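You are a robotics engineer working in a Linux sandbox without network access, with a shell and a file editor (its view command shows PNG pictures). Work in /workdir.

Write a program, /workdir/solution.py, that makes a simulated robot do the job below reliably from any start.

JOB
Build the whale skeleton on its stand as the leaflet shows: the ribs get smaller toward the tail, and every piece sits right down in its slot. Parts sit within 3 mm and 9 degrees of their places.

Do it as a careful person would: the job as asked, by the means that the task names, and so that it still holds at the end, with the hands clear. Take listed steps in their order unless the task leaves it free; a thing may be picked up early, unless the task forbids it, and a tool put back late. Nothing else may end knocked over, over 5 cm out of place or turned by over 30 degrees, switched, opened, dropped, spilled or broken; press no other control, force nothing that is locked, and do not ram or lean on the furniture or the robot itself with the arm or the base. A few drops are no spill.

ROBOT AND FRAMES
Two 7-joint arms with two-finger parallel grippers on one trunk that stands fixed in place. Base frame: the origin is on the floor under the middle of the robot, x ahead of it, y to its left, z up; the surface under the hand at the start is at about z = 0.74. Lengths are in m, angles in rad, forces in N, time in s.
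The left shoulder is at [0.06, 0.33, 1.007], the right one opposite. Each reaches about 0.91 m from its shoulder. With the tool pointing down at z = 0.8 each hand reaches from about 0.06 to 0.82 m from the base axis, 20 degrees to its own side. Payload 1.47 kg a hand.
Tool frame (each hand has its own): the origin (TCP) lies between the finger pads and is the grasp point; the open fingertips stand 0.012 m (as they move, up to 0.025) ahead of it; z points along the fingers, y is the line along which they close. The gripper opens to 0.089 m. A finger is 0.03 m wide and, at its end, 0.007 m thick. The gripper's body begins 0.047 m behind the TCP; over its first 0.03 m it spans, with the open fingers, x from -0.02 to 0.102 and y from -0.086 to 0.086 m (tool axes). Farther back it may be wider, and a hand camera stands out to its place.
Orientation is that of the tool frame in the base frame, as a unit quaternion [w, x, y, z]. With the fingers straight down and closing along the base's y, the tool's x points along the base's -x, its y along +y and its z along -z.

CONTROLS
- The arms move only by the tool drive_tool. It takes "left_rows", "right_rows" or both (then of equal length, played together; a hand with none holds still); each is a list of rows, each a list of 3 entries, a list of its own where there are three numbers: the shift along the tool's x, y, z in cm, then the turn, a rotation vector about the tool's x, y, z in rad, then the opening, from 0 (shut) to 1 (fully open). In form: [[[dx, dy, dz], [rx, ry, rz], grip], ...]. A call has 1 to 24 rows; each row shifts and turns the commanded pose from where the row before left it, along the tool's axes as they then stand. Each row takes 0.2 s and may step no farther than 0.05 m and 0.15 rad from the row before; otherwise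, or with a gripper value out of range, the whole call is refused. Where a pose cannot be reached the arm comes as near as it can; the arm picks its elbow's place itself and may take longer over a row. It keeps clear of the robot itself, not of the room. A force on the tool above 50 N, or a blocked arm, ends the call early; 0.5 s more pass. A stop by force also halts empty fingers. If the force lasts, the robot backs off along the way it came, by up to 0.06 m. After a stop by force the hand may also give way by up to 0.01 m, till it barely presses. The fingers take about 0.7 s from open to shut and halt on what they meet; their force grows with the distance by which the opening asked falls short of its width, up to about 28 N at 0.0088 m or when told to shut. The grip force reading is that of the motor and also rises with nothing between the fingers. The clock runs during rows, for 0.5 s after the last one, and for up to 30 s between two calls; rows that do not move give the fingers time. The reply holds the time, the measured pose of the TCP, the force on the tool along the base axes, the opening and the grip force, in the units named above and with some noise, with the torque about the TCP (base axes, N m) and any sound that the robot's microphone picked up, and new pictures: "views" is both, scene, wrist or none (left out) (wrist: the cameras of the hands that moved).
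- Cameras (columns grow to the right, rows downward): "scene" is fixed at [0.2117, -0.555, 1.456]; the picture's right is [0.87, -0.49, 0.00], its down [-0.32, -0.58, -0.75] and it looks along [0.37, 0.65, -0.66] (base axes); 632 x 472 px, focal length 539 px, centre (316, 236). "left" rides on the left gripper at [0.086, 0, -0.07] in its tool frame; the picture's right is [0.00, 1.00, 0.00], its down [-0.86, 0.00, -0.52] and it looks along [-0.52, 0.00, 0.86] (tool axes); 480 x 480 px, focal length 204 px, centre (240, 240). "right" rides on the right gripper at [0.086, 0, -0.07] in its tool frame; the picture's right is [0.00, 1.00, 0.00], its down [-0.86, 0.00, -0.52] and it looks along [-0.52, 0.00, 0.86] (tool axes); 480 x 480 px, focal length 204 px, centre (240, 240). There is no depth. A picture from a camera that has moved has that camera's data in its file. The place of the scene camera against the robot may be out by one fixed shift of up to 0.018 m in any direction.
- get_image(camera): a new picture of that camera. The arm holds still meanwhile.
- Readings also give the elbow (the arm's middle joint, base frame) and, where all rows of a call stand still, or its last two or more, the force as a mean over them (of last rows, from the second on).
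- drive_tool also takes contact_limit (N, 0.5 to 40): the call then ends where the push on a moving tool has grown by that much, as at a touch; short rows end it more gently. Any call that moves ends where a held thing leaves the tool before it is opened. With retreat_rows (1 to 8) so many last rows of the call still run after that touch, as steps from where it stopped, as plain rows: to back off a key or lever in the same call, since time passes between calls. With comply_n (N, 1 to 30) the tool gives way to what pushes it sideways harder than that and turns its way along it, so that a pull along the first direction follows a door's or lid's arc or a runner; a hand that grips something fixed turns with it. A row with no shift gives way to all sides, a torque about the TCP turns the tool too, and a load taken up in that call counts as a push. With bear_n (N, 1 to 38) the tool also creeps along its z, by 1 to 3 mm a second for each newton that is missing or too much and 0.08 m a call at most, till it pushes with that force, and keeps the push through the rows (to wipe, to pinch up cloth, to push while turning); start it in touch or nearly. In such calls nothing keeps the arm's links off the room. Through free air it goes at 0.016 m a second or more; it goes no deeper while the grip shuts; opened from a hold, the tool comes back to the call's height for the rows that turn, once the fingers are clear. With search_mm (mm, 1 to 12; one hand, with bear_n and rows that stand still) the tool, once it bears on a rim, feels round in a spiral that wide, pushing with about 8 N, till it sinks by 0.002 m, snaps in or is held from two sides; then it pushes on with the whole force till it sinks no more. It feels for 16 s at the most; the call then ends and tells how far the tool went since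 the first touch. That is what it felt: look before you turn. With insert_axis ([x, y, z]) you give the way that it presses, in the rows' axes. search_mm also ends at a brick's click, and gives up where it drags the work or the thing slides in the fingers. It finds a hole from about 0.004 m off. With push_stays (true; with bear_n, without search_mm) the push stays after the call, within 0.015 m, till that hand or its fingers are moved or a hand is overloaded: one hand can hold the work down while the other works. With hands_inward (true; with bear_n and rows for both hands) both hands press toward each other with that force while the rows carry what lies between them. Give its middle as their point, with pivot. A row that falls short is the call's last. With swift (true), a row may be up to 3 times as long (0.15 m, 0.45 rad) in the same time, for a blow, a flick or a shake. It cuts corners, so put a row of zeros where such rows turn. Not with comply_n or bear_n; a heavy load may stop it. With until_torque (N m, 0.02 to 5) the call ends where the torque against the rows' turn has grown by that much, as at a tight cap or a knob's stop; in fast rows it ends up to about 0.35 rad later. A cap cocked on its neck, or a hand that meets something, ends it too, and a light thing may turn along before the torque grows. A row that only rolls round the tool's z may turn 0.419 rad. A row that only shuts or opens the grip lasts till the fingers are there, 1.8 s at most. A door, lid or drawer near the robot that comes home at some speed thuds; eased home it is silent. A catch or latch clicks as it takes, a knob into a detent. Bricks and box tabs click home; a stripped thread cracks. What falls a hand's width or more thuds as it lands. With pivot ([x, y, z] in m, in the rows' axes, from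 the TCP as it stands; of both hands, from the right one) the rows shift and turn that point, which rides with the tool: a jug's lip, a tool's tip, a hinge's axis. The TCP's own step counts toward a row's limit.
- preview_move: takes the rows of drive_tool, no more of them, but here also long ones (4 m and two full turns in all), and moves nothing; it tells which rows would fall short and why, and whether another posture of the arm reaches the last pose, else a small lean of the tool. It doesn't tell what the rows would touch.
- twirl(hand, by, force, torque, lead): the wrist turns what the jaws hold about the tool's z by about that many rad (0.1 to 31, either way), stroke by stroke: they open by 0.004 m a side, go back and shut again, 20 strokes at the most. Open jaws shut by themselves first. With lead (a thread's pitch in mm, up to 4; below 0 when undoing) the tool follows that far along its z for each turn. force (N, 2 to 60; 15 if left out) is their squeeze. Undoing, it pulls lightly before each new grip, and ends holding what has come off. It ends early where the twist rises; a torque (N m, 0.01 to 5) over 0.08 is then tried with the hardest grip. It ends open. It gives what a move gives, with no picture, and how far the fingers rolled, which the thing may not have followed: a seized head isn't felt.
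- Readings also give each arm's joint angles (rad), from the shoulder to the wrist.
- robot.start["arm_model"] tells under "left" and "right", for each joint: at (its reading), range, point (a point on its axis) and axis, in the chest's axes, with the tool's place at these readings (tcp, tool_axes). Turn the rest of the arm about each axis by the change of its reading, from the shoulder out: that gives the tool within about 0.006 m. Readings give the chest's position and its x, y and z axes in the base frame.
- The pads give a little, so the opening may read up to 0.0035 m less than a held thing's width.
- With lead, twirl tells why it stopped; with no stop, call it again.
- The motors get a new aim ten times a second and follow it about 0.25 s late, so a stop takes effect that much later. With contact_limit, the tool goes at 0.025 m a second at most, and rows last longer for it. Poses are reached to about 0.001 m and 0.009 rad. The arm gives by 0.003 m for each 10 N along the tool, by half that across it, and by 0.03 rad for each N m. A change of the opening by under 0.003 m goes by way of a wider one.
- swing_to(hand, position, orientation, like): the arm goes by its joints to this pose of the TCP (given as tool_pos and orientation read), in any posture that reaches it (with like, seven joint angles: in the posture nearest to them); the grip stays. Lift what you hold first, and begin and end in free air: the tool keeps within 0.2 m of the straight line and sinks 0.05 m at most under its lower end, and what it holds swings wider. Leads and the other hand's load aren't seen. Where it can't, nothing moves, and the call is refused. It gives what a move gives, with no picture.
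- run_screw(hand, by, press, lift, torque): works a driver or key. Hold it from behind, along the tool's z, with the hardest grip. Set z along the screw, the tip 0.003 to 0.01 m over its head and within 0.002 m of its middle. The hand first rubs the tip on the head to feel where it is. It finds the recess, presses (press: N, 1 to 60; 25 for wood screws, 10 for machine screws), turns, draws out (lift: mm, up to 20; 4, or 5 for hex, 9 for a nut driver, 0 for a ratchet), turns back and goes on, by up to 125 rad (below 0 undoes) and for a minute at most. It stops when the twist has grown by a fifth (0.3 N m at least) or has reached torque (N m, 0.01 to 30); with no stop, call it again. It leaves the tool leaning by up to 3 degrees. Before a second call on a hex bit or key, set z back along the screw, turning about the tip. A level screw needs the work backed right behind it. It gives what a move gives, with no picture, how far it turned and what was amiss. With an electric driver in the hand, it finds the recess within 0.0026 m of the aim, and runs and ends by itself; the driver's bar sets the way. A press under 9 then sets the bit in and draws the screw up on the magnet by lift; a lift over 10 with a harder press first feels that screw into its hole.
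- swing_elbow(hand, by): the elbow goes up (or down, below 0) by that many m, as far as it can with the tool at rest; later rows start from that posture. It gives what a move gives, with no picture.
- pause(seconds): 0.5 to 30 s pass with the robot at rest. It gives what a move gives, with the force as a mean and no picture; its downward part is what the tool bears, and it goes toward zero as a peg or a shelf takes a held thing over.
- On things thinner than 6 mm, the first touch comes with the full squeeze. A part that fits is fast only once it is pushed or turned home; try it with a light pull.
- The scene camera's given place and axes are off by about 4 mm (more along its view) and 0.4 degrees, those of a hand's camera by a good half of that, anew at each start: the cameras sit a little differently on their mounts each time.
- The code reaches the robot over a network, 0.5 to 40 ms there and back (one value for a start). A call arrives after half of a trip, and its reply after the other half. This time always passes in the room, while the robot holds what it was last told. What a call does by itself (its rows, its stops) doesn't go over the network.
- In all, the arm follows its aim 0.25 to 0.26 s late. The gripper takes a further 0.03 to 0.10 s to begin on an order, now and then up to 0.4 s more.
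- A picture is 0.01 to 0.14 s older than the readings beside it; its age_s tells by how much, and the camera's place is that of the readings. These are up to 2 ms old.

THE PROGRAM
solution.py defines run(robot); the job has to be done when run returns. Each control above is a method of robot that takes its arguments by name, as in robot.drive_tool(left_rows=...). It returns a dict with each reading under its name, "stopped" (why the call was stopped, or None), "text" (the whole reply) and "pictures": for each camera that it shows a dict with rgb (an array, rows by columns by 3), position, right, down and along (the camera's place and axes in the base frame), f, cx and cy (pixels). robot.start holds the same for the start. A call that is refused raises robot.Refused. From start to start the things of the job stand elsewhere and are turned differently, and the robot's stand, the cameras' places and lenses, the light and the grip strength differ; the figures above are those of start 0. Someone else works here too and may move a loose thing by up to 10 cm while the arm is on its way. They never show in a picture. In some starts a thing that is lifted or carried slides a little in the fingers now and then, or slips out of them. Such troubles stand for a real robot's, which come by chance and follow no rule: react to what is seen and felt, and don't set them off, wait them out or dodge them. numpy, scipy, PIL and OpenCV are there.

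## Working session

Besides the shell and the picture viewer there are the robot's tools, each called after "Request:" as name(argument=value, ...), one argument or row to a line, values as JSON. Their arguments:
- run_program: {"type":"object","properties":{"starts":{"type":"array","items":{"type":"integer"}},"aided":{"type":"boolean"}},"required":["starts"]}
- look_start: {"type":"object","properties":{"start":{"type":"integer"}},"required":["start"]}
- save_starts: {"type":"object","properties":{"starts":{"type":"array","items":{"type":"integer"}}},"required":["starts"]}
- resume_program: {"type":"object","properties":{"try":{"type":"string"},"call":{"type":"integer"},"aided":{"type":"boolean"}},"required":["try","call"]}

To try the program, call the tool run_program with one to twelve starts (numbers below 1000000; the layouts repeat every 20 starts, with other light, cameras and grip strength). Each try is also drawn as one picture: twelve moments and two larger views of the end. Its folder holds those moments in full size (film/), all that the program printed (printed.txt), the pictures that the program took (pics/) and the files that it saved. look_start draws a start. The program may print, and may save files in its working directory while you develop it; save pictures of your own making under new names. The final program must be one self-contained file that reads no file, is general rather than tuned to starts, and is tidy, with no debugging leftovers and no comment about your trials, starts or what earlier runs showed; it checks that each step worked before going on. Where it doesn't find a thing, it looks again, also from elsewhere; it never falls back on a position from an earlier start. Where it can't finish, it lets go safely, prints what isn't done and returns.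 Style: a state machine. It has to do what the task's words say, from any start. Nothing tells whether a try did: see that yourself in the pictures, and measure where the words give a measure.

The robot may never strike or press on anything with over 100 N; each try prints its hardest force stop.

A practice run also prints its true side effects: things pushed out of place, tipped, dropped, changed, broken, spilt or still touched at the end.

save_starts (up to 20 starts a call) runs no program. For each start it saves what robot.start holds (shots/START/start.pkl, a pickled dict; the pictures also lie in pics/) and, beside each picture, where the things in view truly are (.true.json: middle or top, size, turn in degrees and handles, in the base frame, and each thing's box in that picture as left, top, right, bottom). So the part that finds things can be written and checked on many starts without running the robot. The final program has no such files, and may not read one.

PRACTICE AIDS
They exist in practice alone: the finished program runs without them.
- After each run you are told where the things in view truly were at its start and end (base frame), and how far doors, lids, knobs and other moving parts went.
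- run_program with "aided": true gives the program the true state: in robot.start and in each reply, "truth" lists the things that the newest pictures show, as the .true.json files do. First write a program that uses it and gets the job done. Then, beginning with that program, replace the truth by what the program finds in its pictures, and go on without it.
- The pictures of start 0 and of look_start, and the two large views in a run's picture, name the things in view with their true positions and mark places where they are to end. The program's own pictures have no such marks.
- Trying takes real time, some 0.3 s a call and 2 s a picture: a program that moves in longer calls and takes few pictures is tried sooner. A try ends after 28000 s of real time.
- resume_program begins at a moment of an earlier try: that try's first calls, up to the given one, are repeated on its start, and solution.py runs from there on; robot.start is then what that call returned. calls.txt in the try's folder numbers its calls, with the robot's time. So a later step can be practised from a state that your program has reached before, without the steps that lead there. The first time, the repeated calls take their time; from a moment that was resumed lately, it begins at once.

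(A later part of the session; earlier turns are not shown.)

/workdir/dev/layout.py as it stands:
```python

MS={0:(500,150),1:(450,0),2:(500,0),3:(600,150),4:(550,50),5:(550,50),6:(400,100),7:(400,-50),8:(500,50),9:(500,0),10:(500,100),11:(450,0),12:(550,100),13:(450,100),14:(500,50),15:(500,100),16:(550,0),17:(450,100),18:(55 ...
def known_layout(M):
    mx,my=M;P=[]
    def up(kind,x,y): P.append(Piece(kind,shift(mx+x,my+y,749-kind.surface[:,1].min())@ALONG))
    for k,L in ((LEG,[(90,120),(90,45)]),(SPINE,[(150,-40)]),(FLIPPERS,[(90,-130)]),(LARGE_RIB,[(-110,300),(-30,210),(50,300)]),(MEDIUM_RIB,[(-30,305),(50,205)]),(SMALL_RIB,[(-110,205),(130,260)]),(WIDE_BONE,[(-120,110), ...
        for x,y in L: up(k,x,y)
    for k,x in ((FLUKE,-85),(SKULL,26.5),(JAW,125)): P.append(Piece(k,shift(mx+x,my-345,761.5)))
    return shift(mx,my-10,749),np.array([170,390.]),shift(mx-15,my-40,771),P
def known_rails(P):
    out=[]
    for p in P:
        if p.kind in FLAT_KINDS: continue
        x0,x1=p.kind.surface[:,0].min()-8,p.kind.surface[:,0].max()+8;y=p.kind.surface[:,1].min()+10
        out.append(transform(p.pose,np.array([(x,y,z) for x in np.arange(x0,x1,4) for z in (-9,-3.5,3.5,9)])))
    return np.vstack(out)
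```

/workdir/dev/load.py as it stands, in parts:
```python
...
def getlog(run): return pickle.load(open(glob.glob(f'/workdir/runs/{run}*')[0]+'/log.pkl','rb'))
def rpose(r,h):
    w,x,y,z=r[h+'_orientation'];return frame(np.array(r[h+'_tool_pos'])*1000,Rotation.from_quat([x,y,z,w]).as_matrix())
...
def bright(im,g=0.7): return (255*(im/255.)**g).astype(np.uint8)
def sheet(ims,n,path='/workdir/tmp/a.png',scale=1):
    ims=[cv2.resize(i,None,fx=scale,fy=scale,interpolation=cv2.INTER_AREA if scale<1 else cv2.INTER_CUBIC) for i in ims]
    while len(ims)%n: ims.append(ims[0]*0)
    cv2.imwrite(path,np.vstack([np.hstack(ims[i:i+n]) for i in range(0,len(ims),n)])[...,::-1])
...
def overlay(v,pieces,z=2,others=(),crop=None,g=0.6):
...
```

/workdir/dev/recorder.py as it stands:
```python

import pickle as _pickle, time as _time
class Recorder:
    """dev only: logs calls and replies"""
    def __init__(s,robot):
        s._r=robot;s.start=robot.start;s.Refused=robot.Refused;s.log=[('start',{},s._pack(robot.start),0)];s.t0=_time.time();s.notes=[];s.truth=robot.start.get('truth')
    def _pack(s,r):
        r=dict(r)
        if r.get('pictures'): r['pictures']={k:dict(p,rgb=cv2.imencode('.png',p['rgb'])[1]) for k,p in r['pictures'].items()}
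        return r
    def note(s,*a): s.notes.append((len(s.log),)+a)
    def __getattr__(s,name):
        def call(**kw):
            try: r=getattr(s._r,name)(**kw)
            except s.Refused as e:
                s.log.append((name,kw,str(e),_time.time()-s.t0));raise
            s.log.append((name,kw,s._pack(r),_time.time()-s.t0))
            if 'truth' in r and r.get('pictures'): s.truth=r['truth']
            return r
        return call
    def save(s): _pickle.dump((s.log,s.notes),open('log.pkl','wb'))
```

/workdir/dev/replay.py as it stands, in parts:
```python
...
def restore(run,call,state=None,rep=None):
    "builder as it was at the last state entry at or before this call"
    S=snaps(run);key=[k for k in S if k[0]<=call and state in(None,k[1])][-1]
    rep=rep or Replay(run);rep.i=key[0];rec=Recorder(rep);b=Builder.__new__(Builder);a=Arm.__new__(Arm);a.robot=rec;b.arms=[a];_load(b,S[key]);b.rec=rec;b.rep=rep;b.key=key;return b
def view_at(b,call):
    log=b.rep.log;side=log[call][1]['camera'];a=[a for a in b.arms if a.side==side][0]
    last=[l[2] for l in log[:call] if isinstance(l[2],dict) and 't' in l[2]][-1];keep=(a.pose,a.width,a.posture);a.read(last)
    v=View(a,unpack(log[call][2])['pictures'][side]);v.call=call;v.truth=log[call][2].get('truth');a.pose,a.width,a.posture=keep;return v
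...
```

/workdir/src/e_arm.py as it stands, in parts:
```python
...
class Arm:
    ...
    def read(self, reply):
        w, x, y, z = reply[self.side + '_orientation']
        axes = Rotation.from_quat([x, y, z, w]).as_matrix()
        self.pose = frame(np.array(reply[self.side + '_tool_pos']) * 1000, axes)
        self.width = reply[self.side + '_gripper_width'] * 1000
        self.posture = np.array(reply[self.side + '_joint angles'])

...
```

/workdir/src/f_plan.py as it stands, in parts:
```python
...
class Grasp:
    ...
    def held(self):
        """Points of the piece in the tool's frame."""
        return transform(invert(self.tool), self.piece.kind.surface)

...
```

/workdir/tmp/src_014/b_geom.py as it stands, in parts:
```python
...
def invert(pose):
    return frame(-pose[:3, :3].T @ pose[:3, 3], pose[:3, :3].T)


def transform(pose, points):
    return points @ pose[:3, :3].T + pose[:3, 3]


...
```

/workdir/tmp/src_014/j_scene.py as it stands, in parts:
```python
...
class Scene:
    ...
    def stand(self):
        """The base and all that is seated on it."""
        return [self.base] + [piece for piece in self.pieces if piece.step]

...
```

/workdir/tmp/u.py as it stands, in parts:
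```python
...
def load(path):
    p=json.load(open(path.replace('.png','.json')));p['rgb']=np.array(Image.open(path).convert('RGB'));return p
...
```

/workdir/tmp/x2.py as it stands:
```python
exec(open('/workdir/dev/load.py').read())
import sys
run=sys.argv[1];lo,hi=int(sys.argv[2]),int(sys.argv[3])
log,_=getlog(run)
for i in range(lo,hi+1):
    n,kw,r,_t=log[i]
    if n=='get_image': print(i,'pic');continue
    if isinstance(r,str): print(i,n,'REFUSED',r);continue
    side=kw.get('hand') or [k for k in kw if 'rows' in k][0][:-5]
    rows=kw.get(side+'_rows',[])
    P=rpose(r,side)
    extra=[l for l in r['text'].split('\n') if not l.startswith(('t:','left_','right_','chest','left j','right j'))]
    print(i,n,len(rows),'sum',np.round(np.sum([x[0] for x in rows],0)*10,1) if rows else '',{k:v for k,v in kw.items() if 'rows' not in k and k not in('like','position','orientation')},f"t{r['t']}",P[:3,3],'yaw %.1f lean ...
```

```bash
cd /workdir && grep -v "find_piece" runs/015_start9/trace.txt | head -70
```

```text
[0 0s] overview 
    pic 3 l [ 399.9  119.8 1120. ] err [-0.1 -0.2  0. ] w88.7
    pic 6 r [ 399.7 -119.6 1120.1] err [-0.3  0.4  0.1] w88.9
      fit find_base    base       v2 s 0.83 n419  [-0.64  4.91  4.7 ] [ 0.   -0.   -0.13]
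      fit find_base    base       v2 s 0.82 n419  [0.67 0.09 5.25] [ 0.   -0.   -0.17]
[6 17s] survey 
    pic 9 r [487.2 -32.7 911.4] err [ 0.14  0.39 -0.3 ] w88.9
    pic 13 r [471.2 -37.3 912. ] err [ 0.34 -0.05  0.3 ] w88.9
    pic 15 r [429.2 -49.6 902.2] err [-0.95 -0.02  0.29] w88.9
    pic 19 r [486.5 -40.9 910.9] err [-0.16  0.19 -0.8 ] w88.9
    pic 21 r [ 484.4 -123.5  939.5] err [ 0.13 -0.34 -0.1 ] w88.9
    pic 24 r [ 469.4 -117.   944.7] err [-0.39  0.16  0.06] w88.9
    pic 26 r [ 465.6 -326.3  944.5] err [-0.74  0.05 -0.14] w88.9
    pic 29 r [ 566.3 -300.   944.2] err [ 0.09  0.16 -0.44] w88.9
    pic 31 r [ 566.7 -116.7  944.9] err [0.49 0.46 0.26] w88.9
    pic 36 l [486.1 -41.2 912.3] err [-0.56 -0.11  0.6 ] w88.7
    pic 40 l [470.5 -36.9 911.5] err [-0.36  0.35 -0.2 ] w88.7
    pic 42 l [430.2 -25.  902.2] err [ 0.05 -0.45  0.29] w88.7
    pic 46 l [487.  -33.1 912.1] err [-0.06 -0.01  0.4 ] w88.7
    pic 48 l [485.3  49.8 939.7] err [0.18 0.68 0.09] w88.7
    pic 51 l [469.8  73.6 944.7] err [0.01 0.44 0.06] w88.7
    pic 53 l [470.  255.8 945.2] err [ 0.21 -0.36  0.56] w88.7
    pic 56 l [566.1 256.4 944.3] err [-0.11  0.24 -0.34] w88.7
    pic 58 l [566.4  73.9 945.3] err [0.19 0.74 0.66] w88.7
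[58 91s] choose 
[58 91s] approach front leg
      left cost 0.28 lean 0 0 yaw 90 0 w 5 open 19 tool [ 0.   97.07  0.  ] at [589.96  45.19 799.61]
    pic 62 l [519.7  46.  933.7] err [-0.23  0.2   0.17] w19.1
    pic 64 l [589.6  45.6 908.5] err [-0.33  0.15 -0.04] w19.1
      fit approach     leg        v2 s 0.81 n164  [-0.03 -0.1  -0.09] [-0.11 -0.31  0.37]
[64 122s] grip 
[67 127s] lift 
    pic 69 l [589.2  44.4 878.4] err [-0.39 -0.8   0.1 ] w5.0 | held true-model [ 0.29 -0.13  0.01] tilt 0
      fit see_held     leg        v1 s 0.65 n89   [-0.09 -0.04  0.47] [-0.   -0.01  0.  ]
[69 129s] carry 
[70 133s] align 
    pic 71 l [485.2  23.  891. ] err [ 0.14 -0.29 -1.29] w5.0 | held true-model [ 0.08  0.03 -0.12] tilt 0
      fit see_held     leg        v1 s 0.42 n89   [-0.   -0.02 -0.34] [ 0.01  0.   -0.  ]
      fit follow_stand base       v1 s 0.67 n449  [ 0.14 -0.16  0.  ] [-0.  0. -0.]
[71 133s] insert 
    [73] ledge 12 MISS held-seat [ 0.43  0.15 14.14] -> [ 0.23  0.05 11.94] goal-seat [0. 0.]
    [75] ledge 12 MISS held-seat [ 0.23  0.05 14.94] -> [ 0.83 -0.75 12.64] goal-seat [ 0.   -0.33]
    [77] ledge 12 MISS held-seat [-0.07  0.85 15.04] -> [ 0.33  0.35 12.64] goal-seat [-0.    0.33]
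    [79] ledge 12 MISS held-seat [-0.77 -0.75 14.94] -> [-0.17 -0.76 12.54] goal-seat [ 0.   -0.66]
    [81] ledge 12 MISS held-seat [-0.07  1.35 15.14] -> [ 0.63  0.25 12.54] goal-seat [-0.    0.66]
    [83] ledge 12 MISS held-seat [-0.07 -1.05 14.54] -> [ 0.23 -1.45 12.54] goal-seat [ 0.   -0.99]
    [85] ledge 12 MISS held-seat [-0.67  0.95 14.64] -> [ 0.63  0.75 12.54] goal-seat [-0.    0.99]
    [87] ledge 12 MISS held-seat [-0.27 -1.45 15.04] -> [-0.17 -1.25 12.74] goal-seat [ 0.   -1.32]
    [89] ledge 12 MISS held-seat [ 0.33  1.25 14.84] -> [ 0.63  0.85 12.34] goal-seat [-0.    1.32]
    [91] ledge 12 MISS held-seat [-0.27 -1.25 14.84] -> [-0.17 -1.25 12.44] goal-seat [ 0.   -1.65]
    [93] ledge 12 MISS held-seat [-0.17  1.45 15.84] -> [ 0.03  1.54 12.44] goal-seat [-0.    1.65]
   !! SETBACK the piece does not go in -> align tcp [484.9  24.9 892.3] q [ 24.  15.  12. 112.  -4.  54.  39.]
[94 162s] align 
    pic 95 l [484.9  24.9 892.3] err [-0.31  0.14  0.34] w5.0 | held true-model [-0.18 -0.05  0.25] tilt 0
      fit see_held     leg        v1 s 0.41 n87   [-0.23 -0.16 -0.08] [ 0.13 -1.99 -0.27]
      fit follow_stand base       v1 s 0.68 n465  [-0.03  0.24  0.  ] [-0.    0.   -0.07]
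[95 162s] insert 
    [97] ledge 12 MISS held-seat [-0.72  0.17 14.42] -> [-0.02 -0.13 12.12] goal-seat [0. 0.]
    [99] ledge 12 MISS held-seat [-0.22 -0.03 14.22] -> [-0.22 -0.03 12.32] goal-seat [-0.   -0.33]
    [101] ledge 12 MISS held-seat [-0.12 -0.03 14.32] -> [-0.62  0.07 12.32] goal-seat [0.   0.33]
    [103] ledge 12 MISS held-seat [ 0.08 -0.93 14.82] -> [ 0.28 -0.73 12.82] goal-seat [-0.   -0.66]
    [105] ledge 12 MISS held-seat [-0.02  0.67 14.92] -> [-0.02  0.47 12.82] goal-seat [0.   0.66]
    [107] ledge 12 MISS held-seat [-0.62 -1.13 15.12] -> [ 0.58 -0.63 12.82] goal-seat [-0.   -0.99]
    [109] ledge 12 MISS held-seat [-0.32  1.57 14.62] -> [-0.22  1.27 12.82] goal-seat [0.   0.99]
    [111] ledge 12 MISS held-seat [-0.02 -1.43 15.72] -> [ 0.28 -1.63 12.92] goal-seat [-0.   -1.32]
    [113] ledge 12 MISS held-seat [-0.42  1.27 15.12] -> [-0.32  1.17 12.62] goal-seat [0.   1.32]
    [115] ledge 12 MISS held-seat [ 0.28 -1.03 16.02] -> [ 0.58 -1.33 12.82] goal-seat [-0.   -1.65]
    [117] ledge 12 MISS held-seat [ 0.38  1.87 14.92] -> [ 0.68  1.67 12.62] goal-seat [0.   1.65]
   !! SETBACK the piece does not go in -> align tcp [485.3  25.3 892. ] q [ 25.  14.  12. 114.  -5.  51.  39.]
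[118 190s] align 
```

```bash
cd /workdir && cat > tmp/v1.py <<'E'
exec(open('/workdir/dev/replay.py').read())
ims=[]
for run,call,st in (('015_start3',316,'insert'),('015_start10',309,'insert'),('015_start7',334,'insert')):
    b=restore(run,call,st);v=view_at(b,call)
    ims.append(overlay(v,b.scene.stand()+[b.held()],2)[:800,130:830]);ims.append(cv2.resize(bright(v.rgb,0.6),None,fx=2,fy=2,interpolation=cv2.INTER_CUBIC)[:800,130:830])
sheet([ims[i] for i in (0,2,4,1,3,5)],3,scale=0.72)
E
python3 tmp/v1.py; python3 tmp/x2.py 015_start3 316 332; python3 tmp/x2.py 015_start10 309 320
```

```text
316 pic
317 drive_tool 5 sum [-0.7 -1.3 10.3] {'contact_limit': 4.0} t550.5 [582.8  47.8 931.1] yaw 89.7 lean 0.2 F [-0.9, 0.0, 0.5] w 0.012 q [ 23.8  25.6   5.5  88.9  -2.4  65.5 119.5] 
318 drive_tool 8 sum [ 0.5  0.3 13.7] {'contact_limit': 4.0} t552.7 [583.8  48.2 920.3] yaw 89.7 lean 0.2 F [-0.4, -0.3, 1.1] w 0.012 q [ 23.9  26.2   5.4  89.7  -2.4  64.  119.4] stopped in row 8 (left hand): the force on the tool changed by as much as was asked; the commanded pose now lies on the row's line, as far along as the tool got
319 drive_tool 2 sum [ 0.1 -0.3  2.6] {'contact_limit': 4.0} t553.7 [584.3  47.8 920.1] yaw 89.7 lean 0.3 F [0.8, 0.0, 4.4] w 0.012 q [ 23.9  26.3   5.4  89.8  -2.5  63.8 119.5] 
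320 drive_tool 2 sum [ 0.3 -0.6  1.2] {'contact_limit': 4.0} t554.6 [583.7  47.3 920. ] yaw 89.6 lean 0.5 F [0.4, 0.9, 4.5] w 0.012 q [ 23.9  26.1   5.4  90.   -2.5  63.6 119.6] 
321 drive_tool 2 sum [ 0.4 -0.   0.5] {'contact_limit': 4.0} t555.5 [583.4  48.4 920.1] yaw 89.7 lean 0.5 F [-0.2, 0.0, 5.9] w 0.012 q [ 23.9  26.    5.4  90.3  -2.5  63.5 119.5] 
322 drive_tool 7 sum [-0.3  0.2 10.3] {'contact_limit': 4.0} t556.9 [584.7  48.4 920.4] yaw 89.7 lean 0.7 F [0.7, -0.3, 1.6] w 0.012 q [ 23.9  25.9   5.3  90.4  -2.5  63.1 119.5] stopped in row 4 (left hand): the force on the tool changed by as much as was asked; the commanded pose now lies on the row's line, as far along as the tool got
323 drive_tool 3 sum [ 1.5 -1.2 -2.5] {'contact_limit': 4.0} t558.0 [581.8  50.2 922.2] yaw 89.7 lean 0.4 F [0.2, -0.7, -0.8] w 0.012 q [ 23.9  26.    5.3  89.6  -2.5  64.9 119.4] 
324 drive_tool 2 sum [-0.3  1.  -0.3] {'contact_limit': 4.0} t558.9 [581.9  50.2 922.4] yaw 89.7 lean 0.3 F [0.0, -0.6, 0.5] w 0.012 q [ 23.9  26.    5.3  89.6  -2.5  64.9 119.4] 
325 drive_tool 2 sum [-0.2  0.4 -0.1] {'contact_limit': 4.0} t559.9 [583.4  50.2 922.6] yaw 89.7 lean 0.3 F [0.1, 0.6, -0.1] w 0.012 q [ 23.9  26.3   5.2  89.2  -2.5  65.  119.4] 
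326 drive_tool 9 sum [-0.  -0.5 15.3] {'contact_limit': 4.0} t561.2 [584.1  49.2 920.4] yaw 89.7 lean 0.3 F [-0.6, -0.3, 1.3] w 0.012 q [ 24.   26.6   5.2  89.1  -2.5  64.8 119.4] stopped in row 4 (left hand): the force on the tool changed by as much as was asked; the commanded pose now lies on the row's line, as far along as the tool got
327 drive_tool 3 sum [-2.9 -0.9 -2.5] {'contact_limit': 4.0} t562.3 [582.8  47.1 922.5] yaw 89.7 lean 0.3 F [0.4, 0.4, 0.3] w 0.012 q [ 24.2  26.4   5.3  89.   -2.5  65.1 119.7] 
328 drive_tool 2 sum [-0.4  0.2 -0.2] {'contact_limit': 4.0} t563.3 [582.8  47.2 922.5] yaw 89.7 lean 0.3 F [0.2, -0.5, 1.0] w 0.012 q [ 24.2  26.4   5.3  89.   -2.5  65.1 119.7] 
329 drive_tool 2 sum [-0.2  0.1 -0.1] {'contact_limit': 4.0} t564.2 [582.4  45.7 922.5] yaw 89.7 lean 0.3 F [-0.4, -0.3, 0.3] w 0.012 q [ 24.3  26.5   5.3  88.9  -2.5  65.1 119.8] 
330 drive_tool 2 sum [ 0.6  0.2 -0.1] {'contact_limit': 4.0} t565.1 [583.2  46.6 923.5] yaw 89.7 lean 0.3 F [0.1, -0.1, 0.1] w 0.012 q [ 24.2  26.5   5.3  88.6  -2.5  65.3 119.7] 
331 drive_tool 9 sum [-0.1 -0.2 15.7] {'contact_limit': 4.0} t566.6 [583.4  46.6 920.5] yaw 89.7 lean 0.3 F [-0.4, -0.3, 1.2] w 0.012 q [ 24.3  26.7   5.2  88.9  -2.5  64.9 119.7] stopped in row 5 (left hand): the force on the tool changed by as much as was asked; the commanded pose now lies on the row's line, as far along as the tool got
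332 drive_tool 8 sum [ -0.   -1.  -20.7] {} t568.8 [581.9  47.2 941.2] yaw 89.7 lean 0.3 F [0.0, 0.6, -0.6] w 0.012 q [ 24.3  25.5   5.2  87.3  -2.4  67.7 119.6] 
309 pic
310 drive_tool 5 sum [-1.5 -1.9  9.8] {'contact_limit': 4.0} t529.9 [482.1  -2.7 931.6] yaw 90.2 lean 0.3 F [-0.6, 0.3, 0.1] w 0.0121 q [ 23.   14.9  16.7 104.8  -4.5  60.7 131.5] 
311 drive_tool 8 sum [-0.2  0.2 13.6] {'contact_limit': 4.0} t532.0 [483.1  -3.6 920.6] yaw 90.2 lean 0.4 F [0.3, -1.3, 1.7] w 0.0121 q [ 23.2  15.8  16.5 105.6  -4.9  59.  131.8] 
312 drive_tool 2 sum [ 0.3 -0.5  1.3] {'contact_limit': 4.0} t532.9 [482.8  -3.1 920.5] yaw 90.1 lean 0.5 F [-0.1, 0.0, 4.7] w 0.0121 q [ 23.2  15.6  16.5 105.9  -4.9  58.8 131.7] 
313 drive_tool 7 sum [-0.  -0.2 10.6] {'contact_limit': 4.0} t534.2 [482.4  -3.1 920.8] yaw 90.1 lean 0.8 F [0.9, -1.0, 1.7] w 0.0121 q [ 23.3  15.3  16.5 106.3  -5.   58.3 131.9] stopped in row 4 (left hand): the force on the tool changed by as much as was asked; the commanded pose now lies on the row's line, as far along as the tool got
314 drive_tool 3 sum [-1.8 -0.1 -2.5] {'contact_limit': 4.0} t535.4 [481.4  -4.3 922.6] yaw 90.2 lean 0.7 F [-0.2, -0.5, 0.2] w 0.0121 q [ 23.3  16.   16.5 104.8  -4.5  60.2 131.6] 
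315 drive_tool 2 sum [-0.3  0.8 -0.3] {'contact_limit': 4.0} t536.3 [482.5  -4.9 922.8] yaw 90.2 lean 0.7 F [-0.2, 0.1, -0.1] w 0.0121 q [ 23.3  16.2  16.5 104.5  -4.6  60.3 131.6] 
316 drive_tool 9 sum [ 0.3 -0.1 14.7] {'contact_limit': 4.0} t537.8 [483.   -5.6 920.8] yaw 90.2 lean 0.7 F [-0.1, 0.2, 0.0] w 0.0121 q [ 23.4  16.5  16.5 104.5  -4.6  60.  131.7] stopped in row 4 (left hand): the force on the tool changed by as much as was asked; the commanded pose now lies on the row's line, as far along as the tool got
317 drive_tool 3 sum [ 3.8 -0.4 -2.5] {'contact_limit': 4.0} t538.9 [481.8  -1.2 923. ] yaw 90.2 lean 0.7 F [-0.5, -0.1, -0.8] w 0.0121 q [ 23.1  15.6  16.4 105.3  -4.3  60.1 131.2] 
318 drive_tool 2 sum [-0.3  0.4 -0.1] {'contact_limit': 4.0} t539.9 [482.6  -1.  923.2] yaw 90.2 lean 0.7 F [-0.6, 0.2, -0.2] w 0.0121 q [ 23.   15.7  16.4 105.1  -4.4  60.1 131.2] 
319 drive_tool 9 sum [-0.2 -0.2 14.7] {'contact_limit': 4.0} t541.4 [483.6  -0.8 920.8] yaw 90.2 lean 0.7 F [-0.1, -0.2, 0.3] w 0.0121 q [ 23.   16.   16.3 105.2  -4.4  59.8 131.1] stopped in row 5 (left hand): the force on the tool changed by as much as was asked; the commanded pose now lies on the row's line, as far along as the tool got
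320 drive_tool 9 sum [ -0.1  -0.9 -21.5] {} t543.8 [481.3  -0.8 942.6] yaw 90.2 lean 0.7 F [-0.5, -0.6, 1.2] w 0.0121 q [ 23.1  14.4  16.4 103.6  -3.9  62.9 130.9] 
```

View /workdir/tmp/a.png

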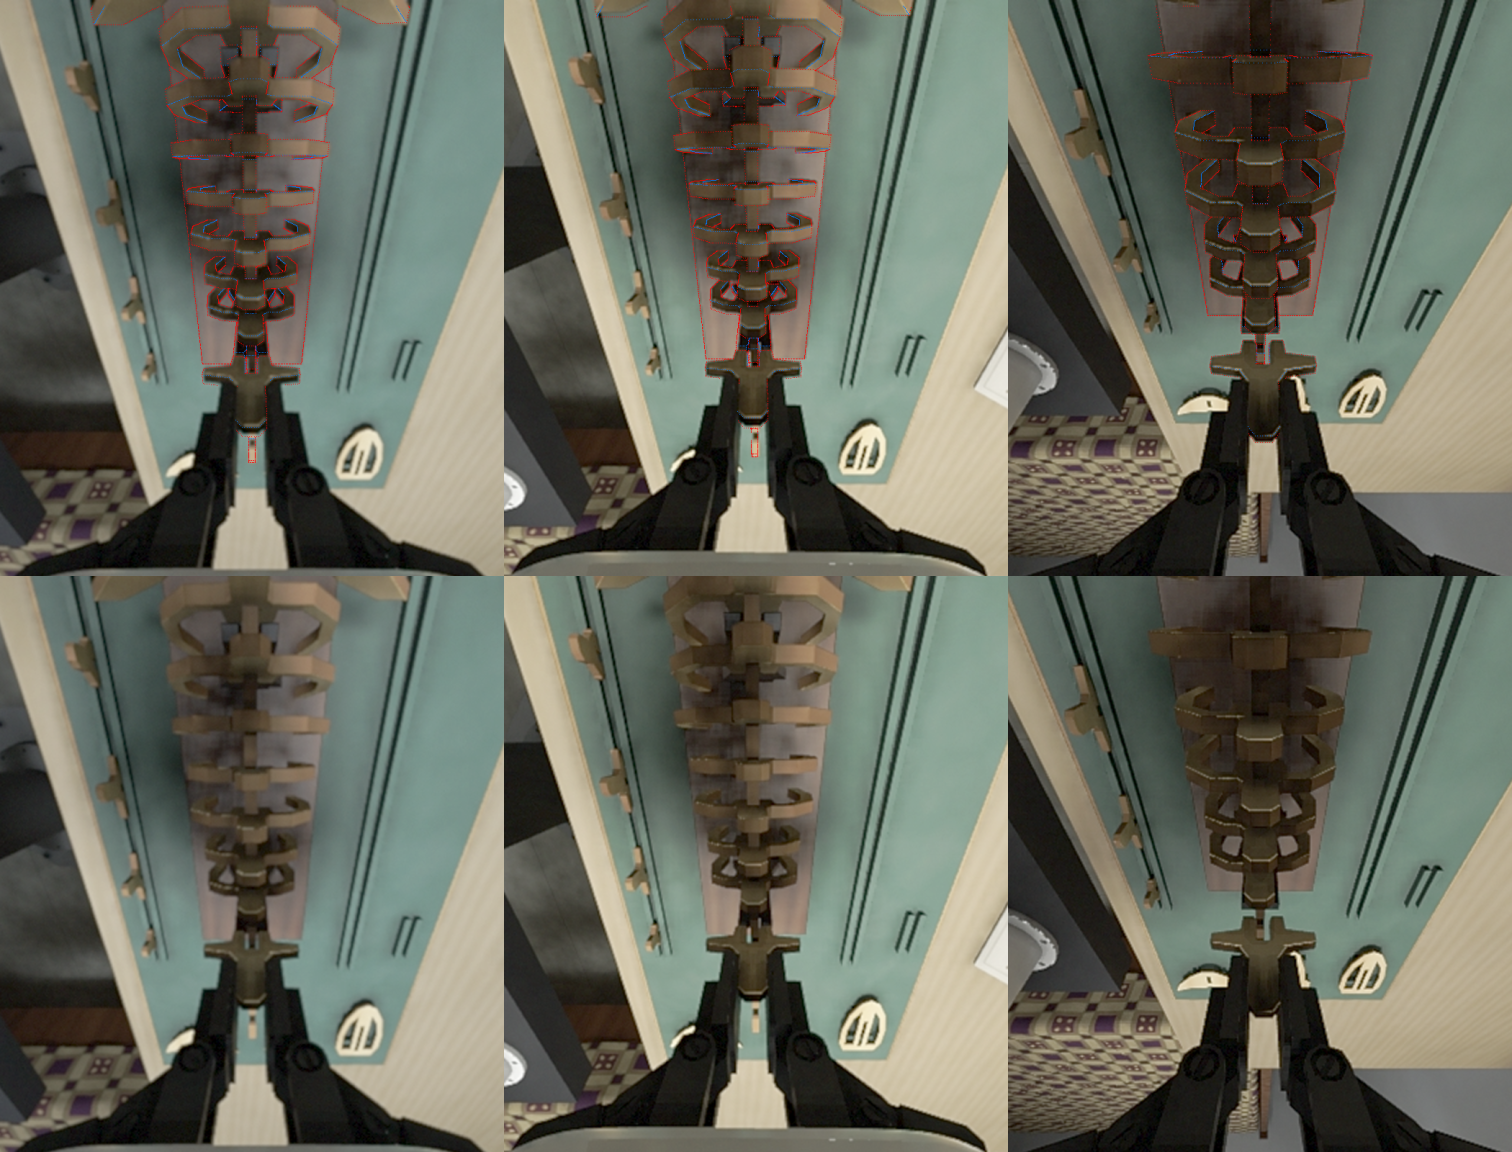

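```bash
cd /workdir && cat > tmp/v1.py <<'E'
exec(open('/workdir/dev/replay.py').read())
for run,call,pc in (('015_start3',316,322),('015_start10',309,313)):
    b=restore(run,call,'insert');v=view_at(b,call)
    B=b.scene.base.pose;print(run,'base',B[:3,3],np.degrees(np.arctan2(B[1,0],B[0,0])))
    for t in v.truth:
        if t['centre'][2]>0.8: print('  ',t['name'],transform(invert(B),np.array(t['centre'])*1000),t.get('tilt'),t.get('turn'),t.get('size'))
    for p in b.scene.stand():
        s=transform(invert(B),p.surface);print('  model',p.kind.name,(s.min(0)+s.max(0))/2,s.max(0)-s.min(0))
    P=rpose(b.rep.log[pc][2],b.arm.side);print('tcp',transform(invert(B),P[:3,3]),'tool',b.grasp.tool)
E
python3 tmp/v1.py
```

```text
015_start3 base [584.56 110.32 770.65] -0.16497341949083316
   stand leg [ 0.26 62.66 46.34] 0 None [0.04, 0.005, 0.115]
   stand leg [  0.62 -63.3   46.34] 0 None [0.04, 0.005, 0.115]
   whale spine [ 0.42  4.68 90.33] 0 None [0.38, 0.005, 0.045]
   flipper piece [ 0.18 89.66 83.33] 0 None [0.148, 0.005, 0.076]
   large rib [ 0.33 36.67 84.33] 0 None [0.074, 0.005, 0.096]
   large rib [ 0.23 72.66 80.33] 0 None [0.074, 0.005, 0.096]
   large rib [ 0.28 53.67 82.33] 0 None [0.074, 0.005, 0.096]
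   medium rib [ 0.43  0.68 93.33] 0 None [0.062, 0.005, 0.08]
   medium rib [ 0.38 18.68 92.33] 0 None [0.062, 0.005, 0.08]
   small rib [  0.49 -18.31 100.33] 0 None [0.05, 0.005, 0.064]
   small rib [  0.54 -35.3  100.33] 0 None [0.05, 0.005, 0.064]
   wide tail bone [  0.58 -52.3  145.32] 0 None [0.044, 0.005, 0.046]
  model base [ -0.   0. -11.] [100.08 279.83  21.99]
  model flipper piece [-0.   89.95 83.62] [148.12   5.    75.97]
  model small rib [  0.   -35.98  99.61] [50.04  5.   63.97]
  model small rib [  0.   -17.99 100.47] [50.04  5.   63.97]
  model medium rib [ 0.   -0.   92.76] [62.05  5.   79.96]
  model medium rib [-0.   17.99 92.47] [62.05  5.   79.96]
  model large rib [-0.   35.98 83.62] [74.06  5.   95.96]
  model large rib [-0.   53.97 82.19] [74.06  5.   95.96]
  model large rib [-0.   71.96 80.19] [74.06  5.   95.96]
  model spine [-0.    4.5  90.35] [  5.   379.77  44.77]
  model leg [  0.   -62.96  45.48] [ 40.03   5.   114.95]
  model leg [-0.   62.96 45.48] [ 40.03   5.   114.95]
tcp [  0.31 -61.89 149.72] tool [[-0.   -1.    0.   -0.07]
 [-0.   -0.   -1.   34.3 ]
 [ 1.   -0.   -0.   -8.33]
 [ 0.    0.    0.    1.  ]]
015_start10 base [483.99  59.61 770.46] -0.16907104550064672
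   stand leg [  1.19 -62.68  46.56] 0 None [0.04, 0.005, 0.115]
   stand leg [ 0.82 63.48 46.56] 0 None [0.04, 0.005, 0.115]
   whale spine [ 0.99  5.41 90.59] 0 None [0.38, 0.005, 0.045]
   flipper piece [-0.26 91.52 83.58] 0 None [0.148, 0.005, 0.076]
   large rib [-0.1  36.44 84.59] 0 None [0.074, 0.005, 0.096]
   large rib [ 0.85 54.47 82.58] 0 None [0.074, 0.005, 0.096]
   large rib [ 0.79 72.49 80.58] 0 None [0.074, 0.005, 0.096]
   medium rib [ 0.95 18.42 92.59] 0 None [0.062, 0.005, 0.08]
   medium rib [ 0.    1.4  93.59] 0 None [0.062, 0.005, 0.08]
   small rib [  0.11 -35.65 100.59] 0 None [0.05, 0.005, 0.064]
   small rib [  0.05 -16.63 100.59] 0 None [0.05, 0.005, 0.064]
   wide tail bone [  0.16 -53.68 145.62] 0 None [0.044, 0.005, 0.046]
  model base [ -0.    -0.   -11.01] [100.15 280.74  22.02]
  model flipper piece [ 0.   90.24 83.75] [148.22   5.01  76.08]
  model small rib [ -0.   -36.1   99.77] [50.08  5.01 64.07]
  model small rib [ -0.   -18.05 100.63] [50.08  5.01 64.07]
  model medium rib [ 0.   0.  92.9] [62.09  5.01 80.09]
  model medium rib [ 0.   18.05 92.62] [62.09  5.01 80.09]
  model large rib [ 0.   36.1  83.75] [74.11  5.01 96.11]
  model large rib [ 0.   54.14 82.32] [74.11  5.01 96.11]
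  model large rib [ 0.   72.19 80.32] [74.11  5.01 96.11]
  model spine [ 0.    4.51 90.49] [  5.01 381.01  44.84]
  model leg [ -0.   -63.17  45.55] [ 40.06   5.01 115.13]
  model leg [ 0.   63.17 45.55] [ 40.06   5.01 115.13]
tcp [ -1.41 -62.79 150.42] tool [[ 0.    1.   -0.    0.13]
 [-0.01 -0.   -1.   35.33]
 [-1.    0.    0.01  7.78]
 [ 0.    0.    0.    1.  ]]
```

```bash
cd /workdir && cat > tmp/v1.py <<'E'
exec(open('/workdir/dev/replay.py').read())
ims=[]
b=restore('015_start9',71,'insert');v=view_at(b,71)
B=b.scene.base.pose;print(B, b.arm.mount, b.grasp.tool, b.grasp.put)
ims.append(overlay(v,b.scene.stand()+[b.held()],4,crop=700));
b=restore('015_start9',95,'insert');v=view_at(b,95)
ims.append(overlay(v,[b.held()],6,crop=700));
print(b.grasp.tool,b.grasp.put)
sheet(ims,2)
E
python3 tmp/v1.py; python3 tmp/x2.py 015_start9 71 94 | cut -c1-190;  grep -v "find_piece" runs/015_start9/trace.txt | sed -n 70,130p | grep -v MISS
```

```text
[[  1.    -0.    -0.   485.26]
 [  0.     1.     0.   -39.84]
 [  0.    -0.     1.   770.92]
 [  0.     0.     0.     1.  ]] [-0.21 -0.25 -1.3  -0.   -0.    0.   -0.  ] [[ 1.   -0.    0.01 -0.05]
 [ 0.01 -0.   -1.   97.05]
 [ 0.    1.   -0.    0.05]
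 [ 0.    0.    0.    1.  ]] [[  1.    -0.     0.01 485.21]
 [ -0.    -1.     0.    23.11]
 [  0.01  -0.    -1.   867.96]
 [  0.     0.     0.     1.  ]]
[[ 1.   -0.01  0.04 -0.44]
 [ 0.04  0.   -1.   96.96]
 [ 0.01  1.    0.    0.18]
 [ 0.    0.    0.    1.  ]] [[  1.    -0.01   0.04 484.78]
 [ -0.01  -1.    -0.    23.23]
 [  0.04   0.    -1.   867.88]
 [  0.     0.     0.     1.  ]]
71 pic
72 drive_tool 5 sum [ 0.4 -0.1  9.2] {'contact_limit': 4.0} t134.9 [485.4  23.1 882.1] yaw -0.3 lean 0.5 F [-0.4, 0.0, 0.6] w 0.005 q [ 24.6  15.7  12.2 112.1  -4.7  52.3  38.9] 
73 drive_tool 10 sum [-0.6  0.3 17.6] {'contact_limit': 4.0} t136.0 [485.2  23.  879.9] yaw -0.3 lean 0.5 F [0.5, 0.4, -0.4] w 0.005 q [ 24.6  15.9  12.2 112.3  -4.7  52.   38.9] stopped in 
74 drive_tool 2 sum [-0.3  0.5 -2.5] {'contact_limit': 4.0} t137.0 [485.2  23.  882.9] yaw -0.3 lean 0.5 F [0.5, 0.3, -0.7] w 0.005 q [ 24.6  15.6  12.2 112.1  -4.6  52.4  38.9] 
75 drive_tool 10 sum [-0.3  0.3 17.8] {'contact_limit': 4.0} t138.2 [485.8  22.2 880.6] yaw -0.3 lean 0.5 F [0.0, -0.2, -0.6] w 0.005 q [ 24.7  16.   12.2 112.   -4.7  52.1  39. ] stopped in
76 drive_tool 2 sum [-0.4 -0.8 -2.5] {'contact_limit': 4.0} t139.2 [484.9  23.8 883. ] yaw -0.3 lean 0.5 F [0.7, -0.4, 0.1] w 0.005 q [ 24.5  15.5  12.2 112.2  -4.6  52.3  38.8] 
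77 drive_tool 11 sum [ 0.1  0.4 18.1] {'contact_limit': 4.0} t140.6 [485.3  23.3 880.6] yaw -0.3 lean 0.5 F [0.6, 0.6, 0.3] w 0.005 q [ 24.6  15.8  12.2 112.3  -4.7  52.   38.9] stopped in r
78 drive_tool 2 sum [ 0.   1.1 -2.6] {'contact_limit': 4.0} t141.5 [484.2  22.2 882.9] yaw -0.3 lean 0.5 F [0.0, -0.4, 0.2] w 0.005 q [ 24.7  15.6  12.3 112.1  -4.6  52.4  39. ] 
79 drive_tool 11 sum [ 0.5  0.  18. ] {'contact_limit': 4.0} t142.9 [484.8  22.  880.5] yaw -0.3 lean 0.5 F [0.3, -1.1, -0.7] w 0.005 q [ 24.7  15.9  12.2 112.1  -4.7  52.1  39.1] stopped in
80 drive_tool 2 sum [ 0.2 -1.2 -2.6] {'contact_limit': 4.0} t143.8 [484.9  24.3 883.1] yaw -0.2 lean 0.5 F [0.0, -0.9, -0.3] w 0.005 q [ 24.5  15.4  12.2 112.3  -4.6  52.3  38.8] 
81 drive_tool 11 sum [-0.   0.4 18.1] {'contact_limit': 4.0} t145.2 [485.6  23.2 880.5] yaw -0.3 lean 0.5 F [1.1, -0.2, 0.2] w 0.005 q [ 24.6  15.8  12.2 112.2  -4.7  52.1  38.9] stopped in 
82 drive_tool 2 sum [-0.3  1.4 -2.6] {'contact_limit': 4.0} t146.2 [484.9  21.9 882.5] yaw -0.3 lean 0.5 F [0.4, -0.6, -0.1] w 0.005 q [ 24.7  15.7  12.3 112.   -4.7  52.3  39.1] 
83 drive_tool 10 sum [ 0.1  0.1 17.8] {'contact_limit': 4.0} t147.4 [485.2  21.5 880.5] yaw -0.3 lean 0.5 F [0.2, 0.5, -0.7] w 0.005 q [ 24.7  16.   12.2 112.   -4.7  52.1  39.1] stopped in 
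84 drive_tool 3 sum [ 0.  -2.1 -2.6] {'contact_limit': 4.0} t148.6 [484.3  23.9 882.6] yaw -0.3 lean 0.5 F [-0.4, 0.1, 0.1] w 0.005 q [ 24.6  15.4  12.2 112.4  -4.6  52.2  38.9] 
85 drive_tool 10 sum [ 0.4  0.1 17.9] {'contact_limit': 4.0} t149.9 [485.6  23.7 880.5] yaw -0.3 lean 0.5 F [0.2, 0.0, -0.3] w 0.005 q [ 24.5  15.8  12.2 112.3  -4.7  52.   38.9] stopped in 
86 drive_tool 3 sum [-0.2  2.3 -2.6] {'contact_limit': 4.0} t151.0 [484.7  21.5 883. ] yaw -0.3 lean 0.5 F [0.3, -0.2, 0.2] w 0.005 q [ 24.7  15.7  12.3 112.   -4.7  52.4  39.1] 
87 drive_tool 11 sum [ 0.2  0.1 18.1] {'contact_limit': 4.0} t152.4 [484.8  21.7 880.7] yaw -0.3 lean 0.5 F [-0.3, 0.0, 0.1] w 0.005 q [ 24.7  15.9  12.2 112.1  -4.7  52.1  39.1] stopped in 
88 drive_tool 3 sum [ 0.3 -2.5 -2.4] {'contact_limit': 4.0} t153.5 [485.3  24.2 882.8] yaw -0.3 lean 0.5 F [-0.6, -0.6, 0.2] w 0.005 q [ 24.5  15.5  12.2 112.3  -4.6  52.3  38.8] 
89 drive_tool 11 sum [-0.2  0.  18.1] {'contact_limit': 4.0} t154.9 [485.6  23.8 880.3] yaw -0.3 lean 0.5 F [-0.4, 0.2, 0.1] w 0.005 q [ 24.5  15.8  12.2 112.3  -4.7  52.   38.8] stopped in 
90 drive_tool 3 sum [-0.2  2.8 -2.8] {'contact_limit': 4.0} t156.1 [484.7  21.7 882.8] yaw -0.3 lean 0.5 F [-0.1, 0.5, 0.4] w 0.005 q [ 24.7  15.7  12.3 112.   -4.7  52.4  39.1] 
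91 drive_tool 11 sum [ 0.2  0.3 18.1] {'contact_limit': 4.0} t157.4 [484.8  21.7 880.4] yaw -0.3 lean 0.5 F [-0.4, -0.3, 0.0] w 0.005 q [ 24.7  15.9  12.2 112.1  -4.7  52.1  39.1] stopped in
92 drive_tool 3 sum [ 0.3 -3.  -2.8] {'contact_limit': 4.0} t158.6 [484.8  24.4 883.8] yaw -0.3 lean 0.5 F [-0.1, 0.1, -0.1] w 0.005 q [ 24.5  15.4  12.2 112.3  -4.6  52.4  38.8] 
93 drive_tool 11 sum [ 0.  -0.1 18.5] {'contact_limit': 4.0} t160.0 [485.   24.3 880.4] yaw -0.3 lean 0.5 F [1.0, 0.4, 0.1] w 0.005 q [ 24.5  15.7  12.2 112.4  -4.7  52.   38.8] stopped in r
94 drive_tool 5 sum [  0.4  -0.2 -11.7] {} t161.5 [484.9  24.9 892.3] yaw -0.3 lean 0.5 F [0.4, 0.2, 0.1] w 0.005 q [ 24.4  14.6  12.3 111.8  -4.3  53.6  38.6] 
[118 190s] align 
    pic 119 l [485.3  25.3 892. ] err [0.52 0.42 0.12] w5.0 | held true-model [ 1.29 -0.58 -0.54] tilt 1
      fit see_held     leg        v1 s 0.44 n85   [-0.17 -0.2   0.19] [-0.28 -1.05 -0.2 ]
      fit follow_stand base       v1 s 0.63 n456  [ 0.01 -0.09  0.  ] [-0.    0.   -0.01]
[119 190s] insert 
   !! SETBACK the piece does not go in -> align tcp [484.7  24.9 891.6] q [ 25.  13.  12. 114.  -6.  50.  40.]
[142 219s] align 
    pic 143 l [484.7  24.9 891.6] err [ 0.08  0.4  -0.46] w5.0 | held true-model [ 2.09 -0.45  0.04] tilt 1
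      fit see_held     leg        v1 s 0.42 n81   [-0.14 -0.11  0.43] [-0.22 -0.95 -0.15]
      fit follow_stand base       v1 s 0.64 n456  [-0.08 -0.02  0.  ] [-0.    0.   -0.03]
[143 219s] insert 
   !! SETBACK the piece does not go in -> put_back tcp [484.8  24.7 891.6] q [ 25.  13.  12. 115.  -8.  49.  41.]
[170 251s] put_back 
    pic 172 l [590.8  45.8 880.1] err [ 0.57  1.27 -0.85] w5.0 | held true-model [ 0.59  1.92 -0.03] tilt 1
      fit see_held     leg        v1 s 0.50 n69   [0.7  0.21 5.64] [ -0.18 -16.45  -0.2 ]
    [174] ledge 10.0 ok held-seat [105.32  21.69   3.  ] -> [104.86  21.95 -13.21] goal-seat [104.98  21.64]
[176 263s] choose 
[176 263s] find_stand 
    pic 178 l [413.8 -39.6 964.7] err [ 1.05  1.71 -0.87] w10.7
    pic 181 l [450.  -75.1 965.4] err [ 0.21  0.05 -0.17] w10.7
      fit follow_stand base       v2 s 0.62 n765  [-0.04 -0.24 -0.  ] [ 0.   -0.    0.12]
[181 273s] choose 
[181 273s] approach front leg
      right cost 0.31 lean 0 0 yaw 90 -180 w 5 open 19 tool [ 0.   97.07  0.  ] at [589.92  45.09 799.52]
    pic 186 r [519.7  45.6 932.9] err [ 0.39  0.14 -0.16] w18.7
    pic 188 r [589.1  45.2 908.2] err [-0.21 -0.36 -0.25] w18.7
      fit approach     leg        v2 s 0.08 n164  [-0.21 -0.09  0.02] [ 0.16  0.05 -0.07]
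   !! SETBACK the piece is not where it was -> seek tcp [589.1  45.2 908.2] q [ 36.  39.   0.  72.  -1.  70. -54.]
[188 286s] give_up 
```

View /workdir/tmp/a.png

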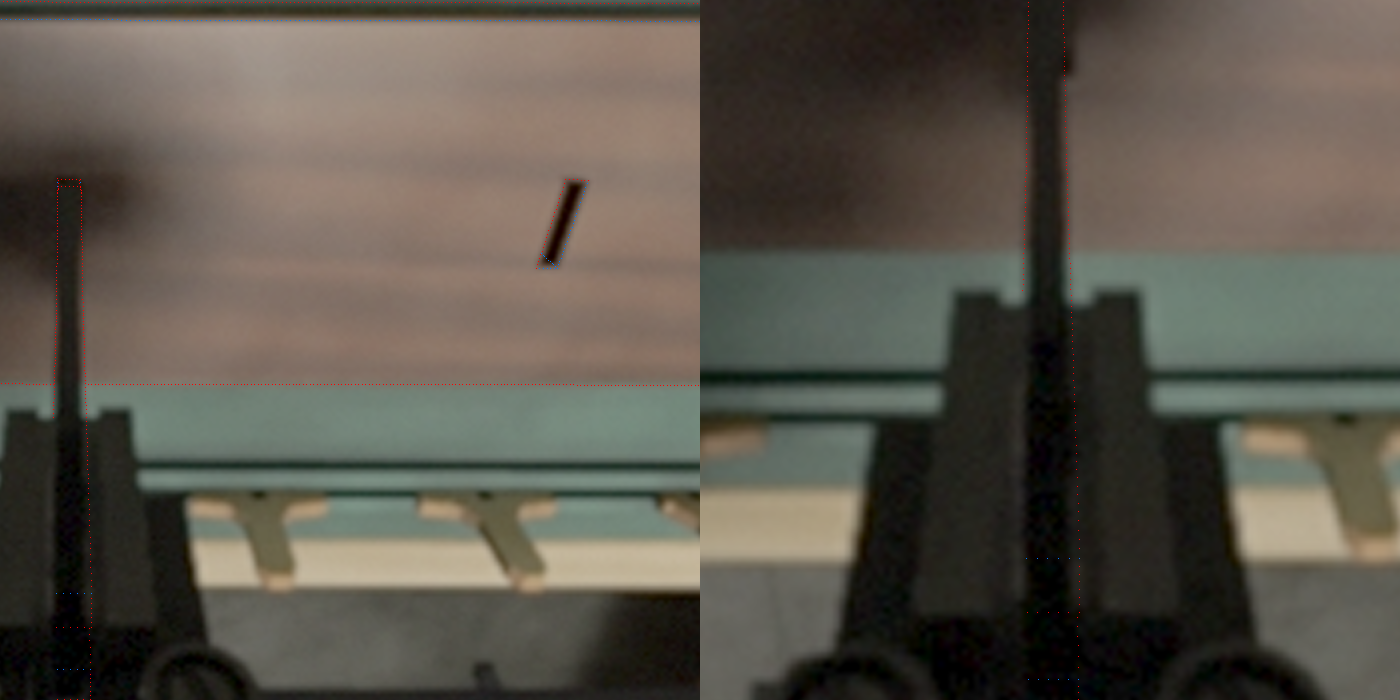

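```bash
cd /workdir && grep -n -A22 "def feel_for_slot" tmp/src_014/*.py; cat build.sh; cat dev/recorder.py; python3 - <<'E'
exec(open('/workdir/dev/load.py').read())
n=0
for run in sorted(glob.glob('runs/01[0-4]*')):
    try: log,_=getlog(run[5:])
    except Exception as e: continue
    for i,l in enumerate(log):
        if l[0]=='drive_tool' and 'bear_n' in l[1] and n<4:
            n+=1;print(run,i,{k:v for k,v in l[1].items() if 'rows' not in k},[x for x in l[2]['text'].split('\n') if not x.startswith(('left_','right_','chest'))])
E
```

```text
tmp/src_014/e_arm.py:143:    def feel_for_slot(self):
tmp/src_014/e_arm.py-144-        """Bears down on a rim and feels round till what the hand holds sinks in."""
tmp/src_014/e_arm.py-145-        self.send([self.aim] * 2, bear_n=6, search_mm=3, insert_axis=(-self.aim[2, :3]).tolist())
tmp/src_014/e_arm.py-146-        self.aim = self.pose
tmp/src_014/e_arm.py-147-
tmp/src_014/e_arm.py-148-    def set_opening(self, opening):
tmp/src_014/e_arm.py-149-        self.opening = float(np.clip(opening, 0, self.FULL_OPENING))
tmp/src_014/e_arm.py-150-        self.drive([self.aim])
tmp/src_014/e_arm.py-151-
tmp/src_014/e_arm.py-152-    def swing(self, pose):
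tmp/src_014/e_arm.py-153-        """Goes by the joints to the elbow-up posture for the pose. Tells whether the controller found a way."""
tmp/src_014/e_arm.py-154-        x, y, z, w = Rotation.from_matrix(pose[:3, :3]).as_quat()
tmp/src_014/e_arm.py-155-        posture = self.chain.solve([pose])[0][0]
tmp/src_014/e_arm.py-156-        try:
tmp/src_014/e_arm.py-157-            reply = self.robot.swing_to(hand=self.side, position=(pose[:3, 3] / 1000).tolist(),
tmp/src_014/e_arm.py-158-                                        orientation=[w, x, y, z], like=posture.tolist())
tmp/src_014/e_arm.py-159-        except self.robot.Refused:
tmp/src_014/e_arm.py-160-            return False
tmp/src_014/e_arm.py-161-        self.read(reply)
tmp/src_014/e_arm.py-162-        if reply['stopped'] or max(apart(pose, self.pose)) > 8:
tmp/src_014/e_arm.py-163-            self.aim = self.pose
tmp/src_014/e_arm.py-164-            raise Setback('blocked', reply['stopped'] or 'the swing fell short')
tmp/src_014/e_arm.py-165-        self.aim = pose
#!/bin/bash
# build.sh final | dev [extra files]
cd /workdir
if [ "$1" = final ]; then cat src/[a-z]_*.py > solution.py; else shift; cat src/[a-y]_*.py dev/recorder.py dev/hooks.py "$@" > solution.py; fi
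python3 -c "compile(open('solution.py').read(),'s','exec')" && wc -l solution.py

import pickle as _pickle, time as _time
class Recorder:
    """dev only: logs calls and replies"""
    def __init__(s,robot):
        s._r=robot;s.start=robot.start;s.Refused=robot.Refused;s.log=[('start',{},s._pack(robot.start),0)];s.t0=_time.time();s.notes=[];s.truth=robot.start.get('truth')
    def _pack(s,r):
        r=dict(r)
        if r.get('pictures'): r['pictures']={k:dict(p,rgb=cv2.imencode('.png',p['rgb'])[1]) for k,p in r['pictures'].items()}
        return r
    def note(s,*a): s.notes.append((len(s.log),)+a)
    def __getattr__(s,name):
        def call(**kw):
            try: r=getattr(s._r,name)(**kw)
            except s.Refused as e:
                s.log.append((name,kw,str(e),_time.time()-s.t0));raise
            s.log.append((name,kw,s._pack(r),_time.time()-s.t0))
            if 'truth' in r and r.get('pictures'): s.truth=r['truth']
            return r
        return call
    def save(s): _pickle.dump((s.log,s.notes),open('log.pkl','wb'))
runs/013_start3 67 {'bear_n': 6, 'search_mm': 3} ['t: 145.4', "left joints allow a turn about the tool's z of: [4.014, -2.967]", 'the left tool went since the first touch: [-0.0013, 0.0035, -0.0123]', 'stopped in row 2 (left hand): it sank and bears again, or is held from two sides; the commanded pose is now the measured one']
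runs/013_start3 86 {'bear_n': 6, 'search_mm': 3} ['t: 177.0', "left joints allow a turn about the tool's z of: [4.014, -2.793]", 'the left tool went since the first touch: [0.0021, 0.0021, -0.012]', 'stopped in row 2 (left hand): it sank and bears again, or is held from two sides; the commanded pose is now the measured one']
runs/013_start7 69 {'bear_n': 6, 'search_mm': 3} ['t: 159.2', "left joints allow a turn about the tool's z of: [4.712, -2.094]", 'the left tool went since the first touch: [0.0028, 0.0032, -0.0121]', 'stopped in row 2 (left hand): it sank and bears again, or is held from two sides; the commanded pose is now the measured one']
runs/014_start0 79 {'bear_n': 6, 'search_mm': 3, 'insert_axis': [0.0025667591379684505, -0.0011336578139094465, 0.9999960632759948]} ['t: 156.6', "left joints allow a turn about the tool's z of: [0.175, -5.76]", 'the left tool went since the first touch: [0.0014, 0.0005, -0.0023]']
```

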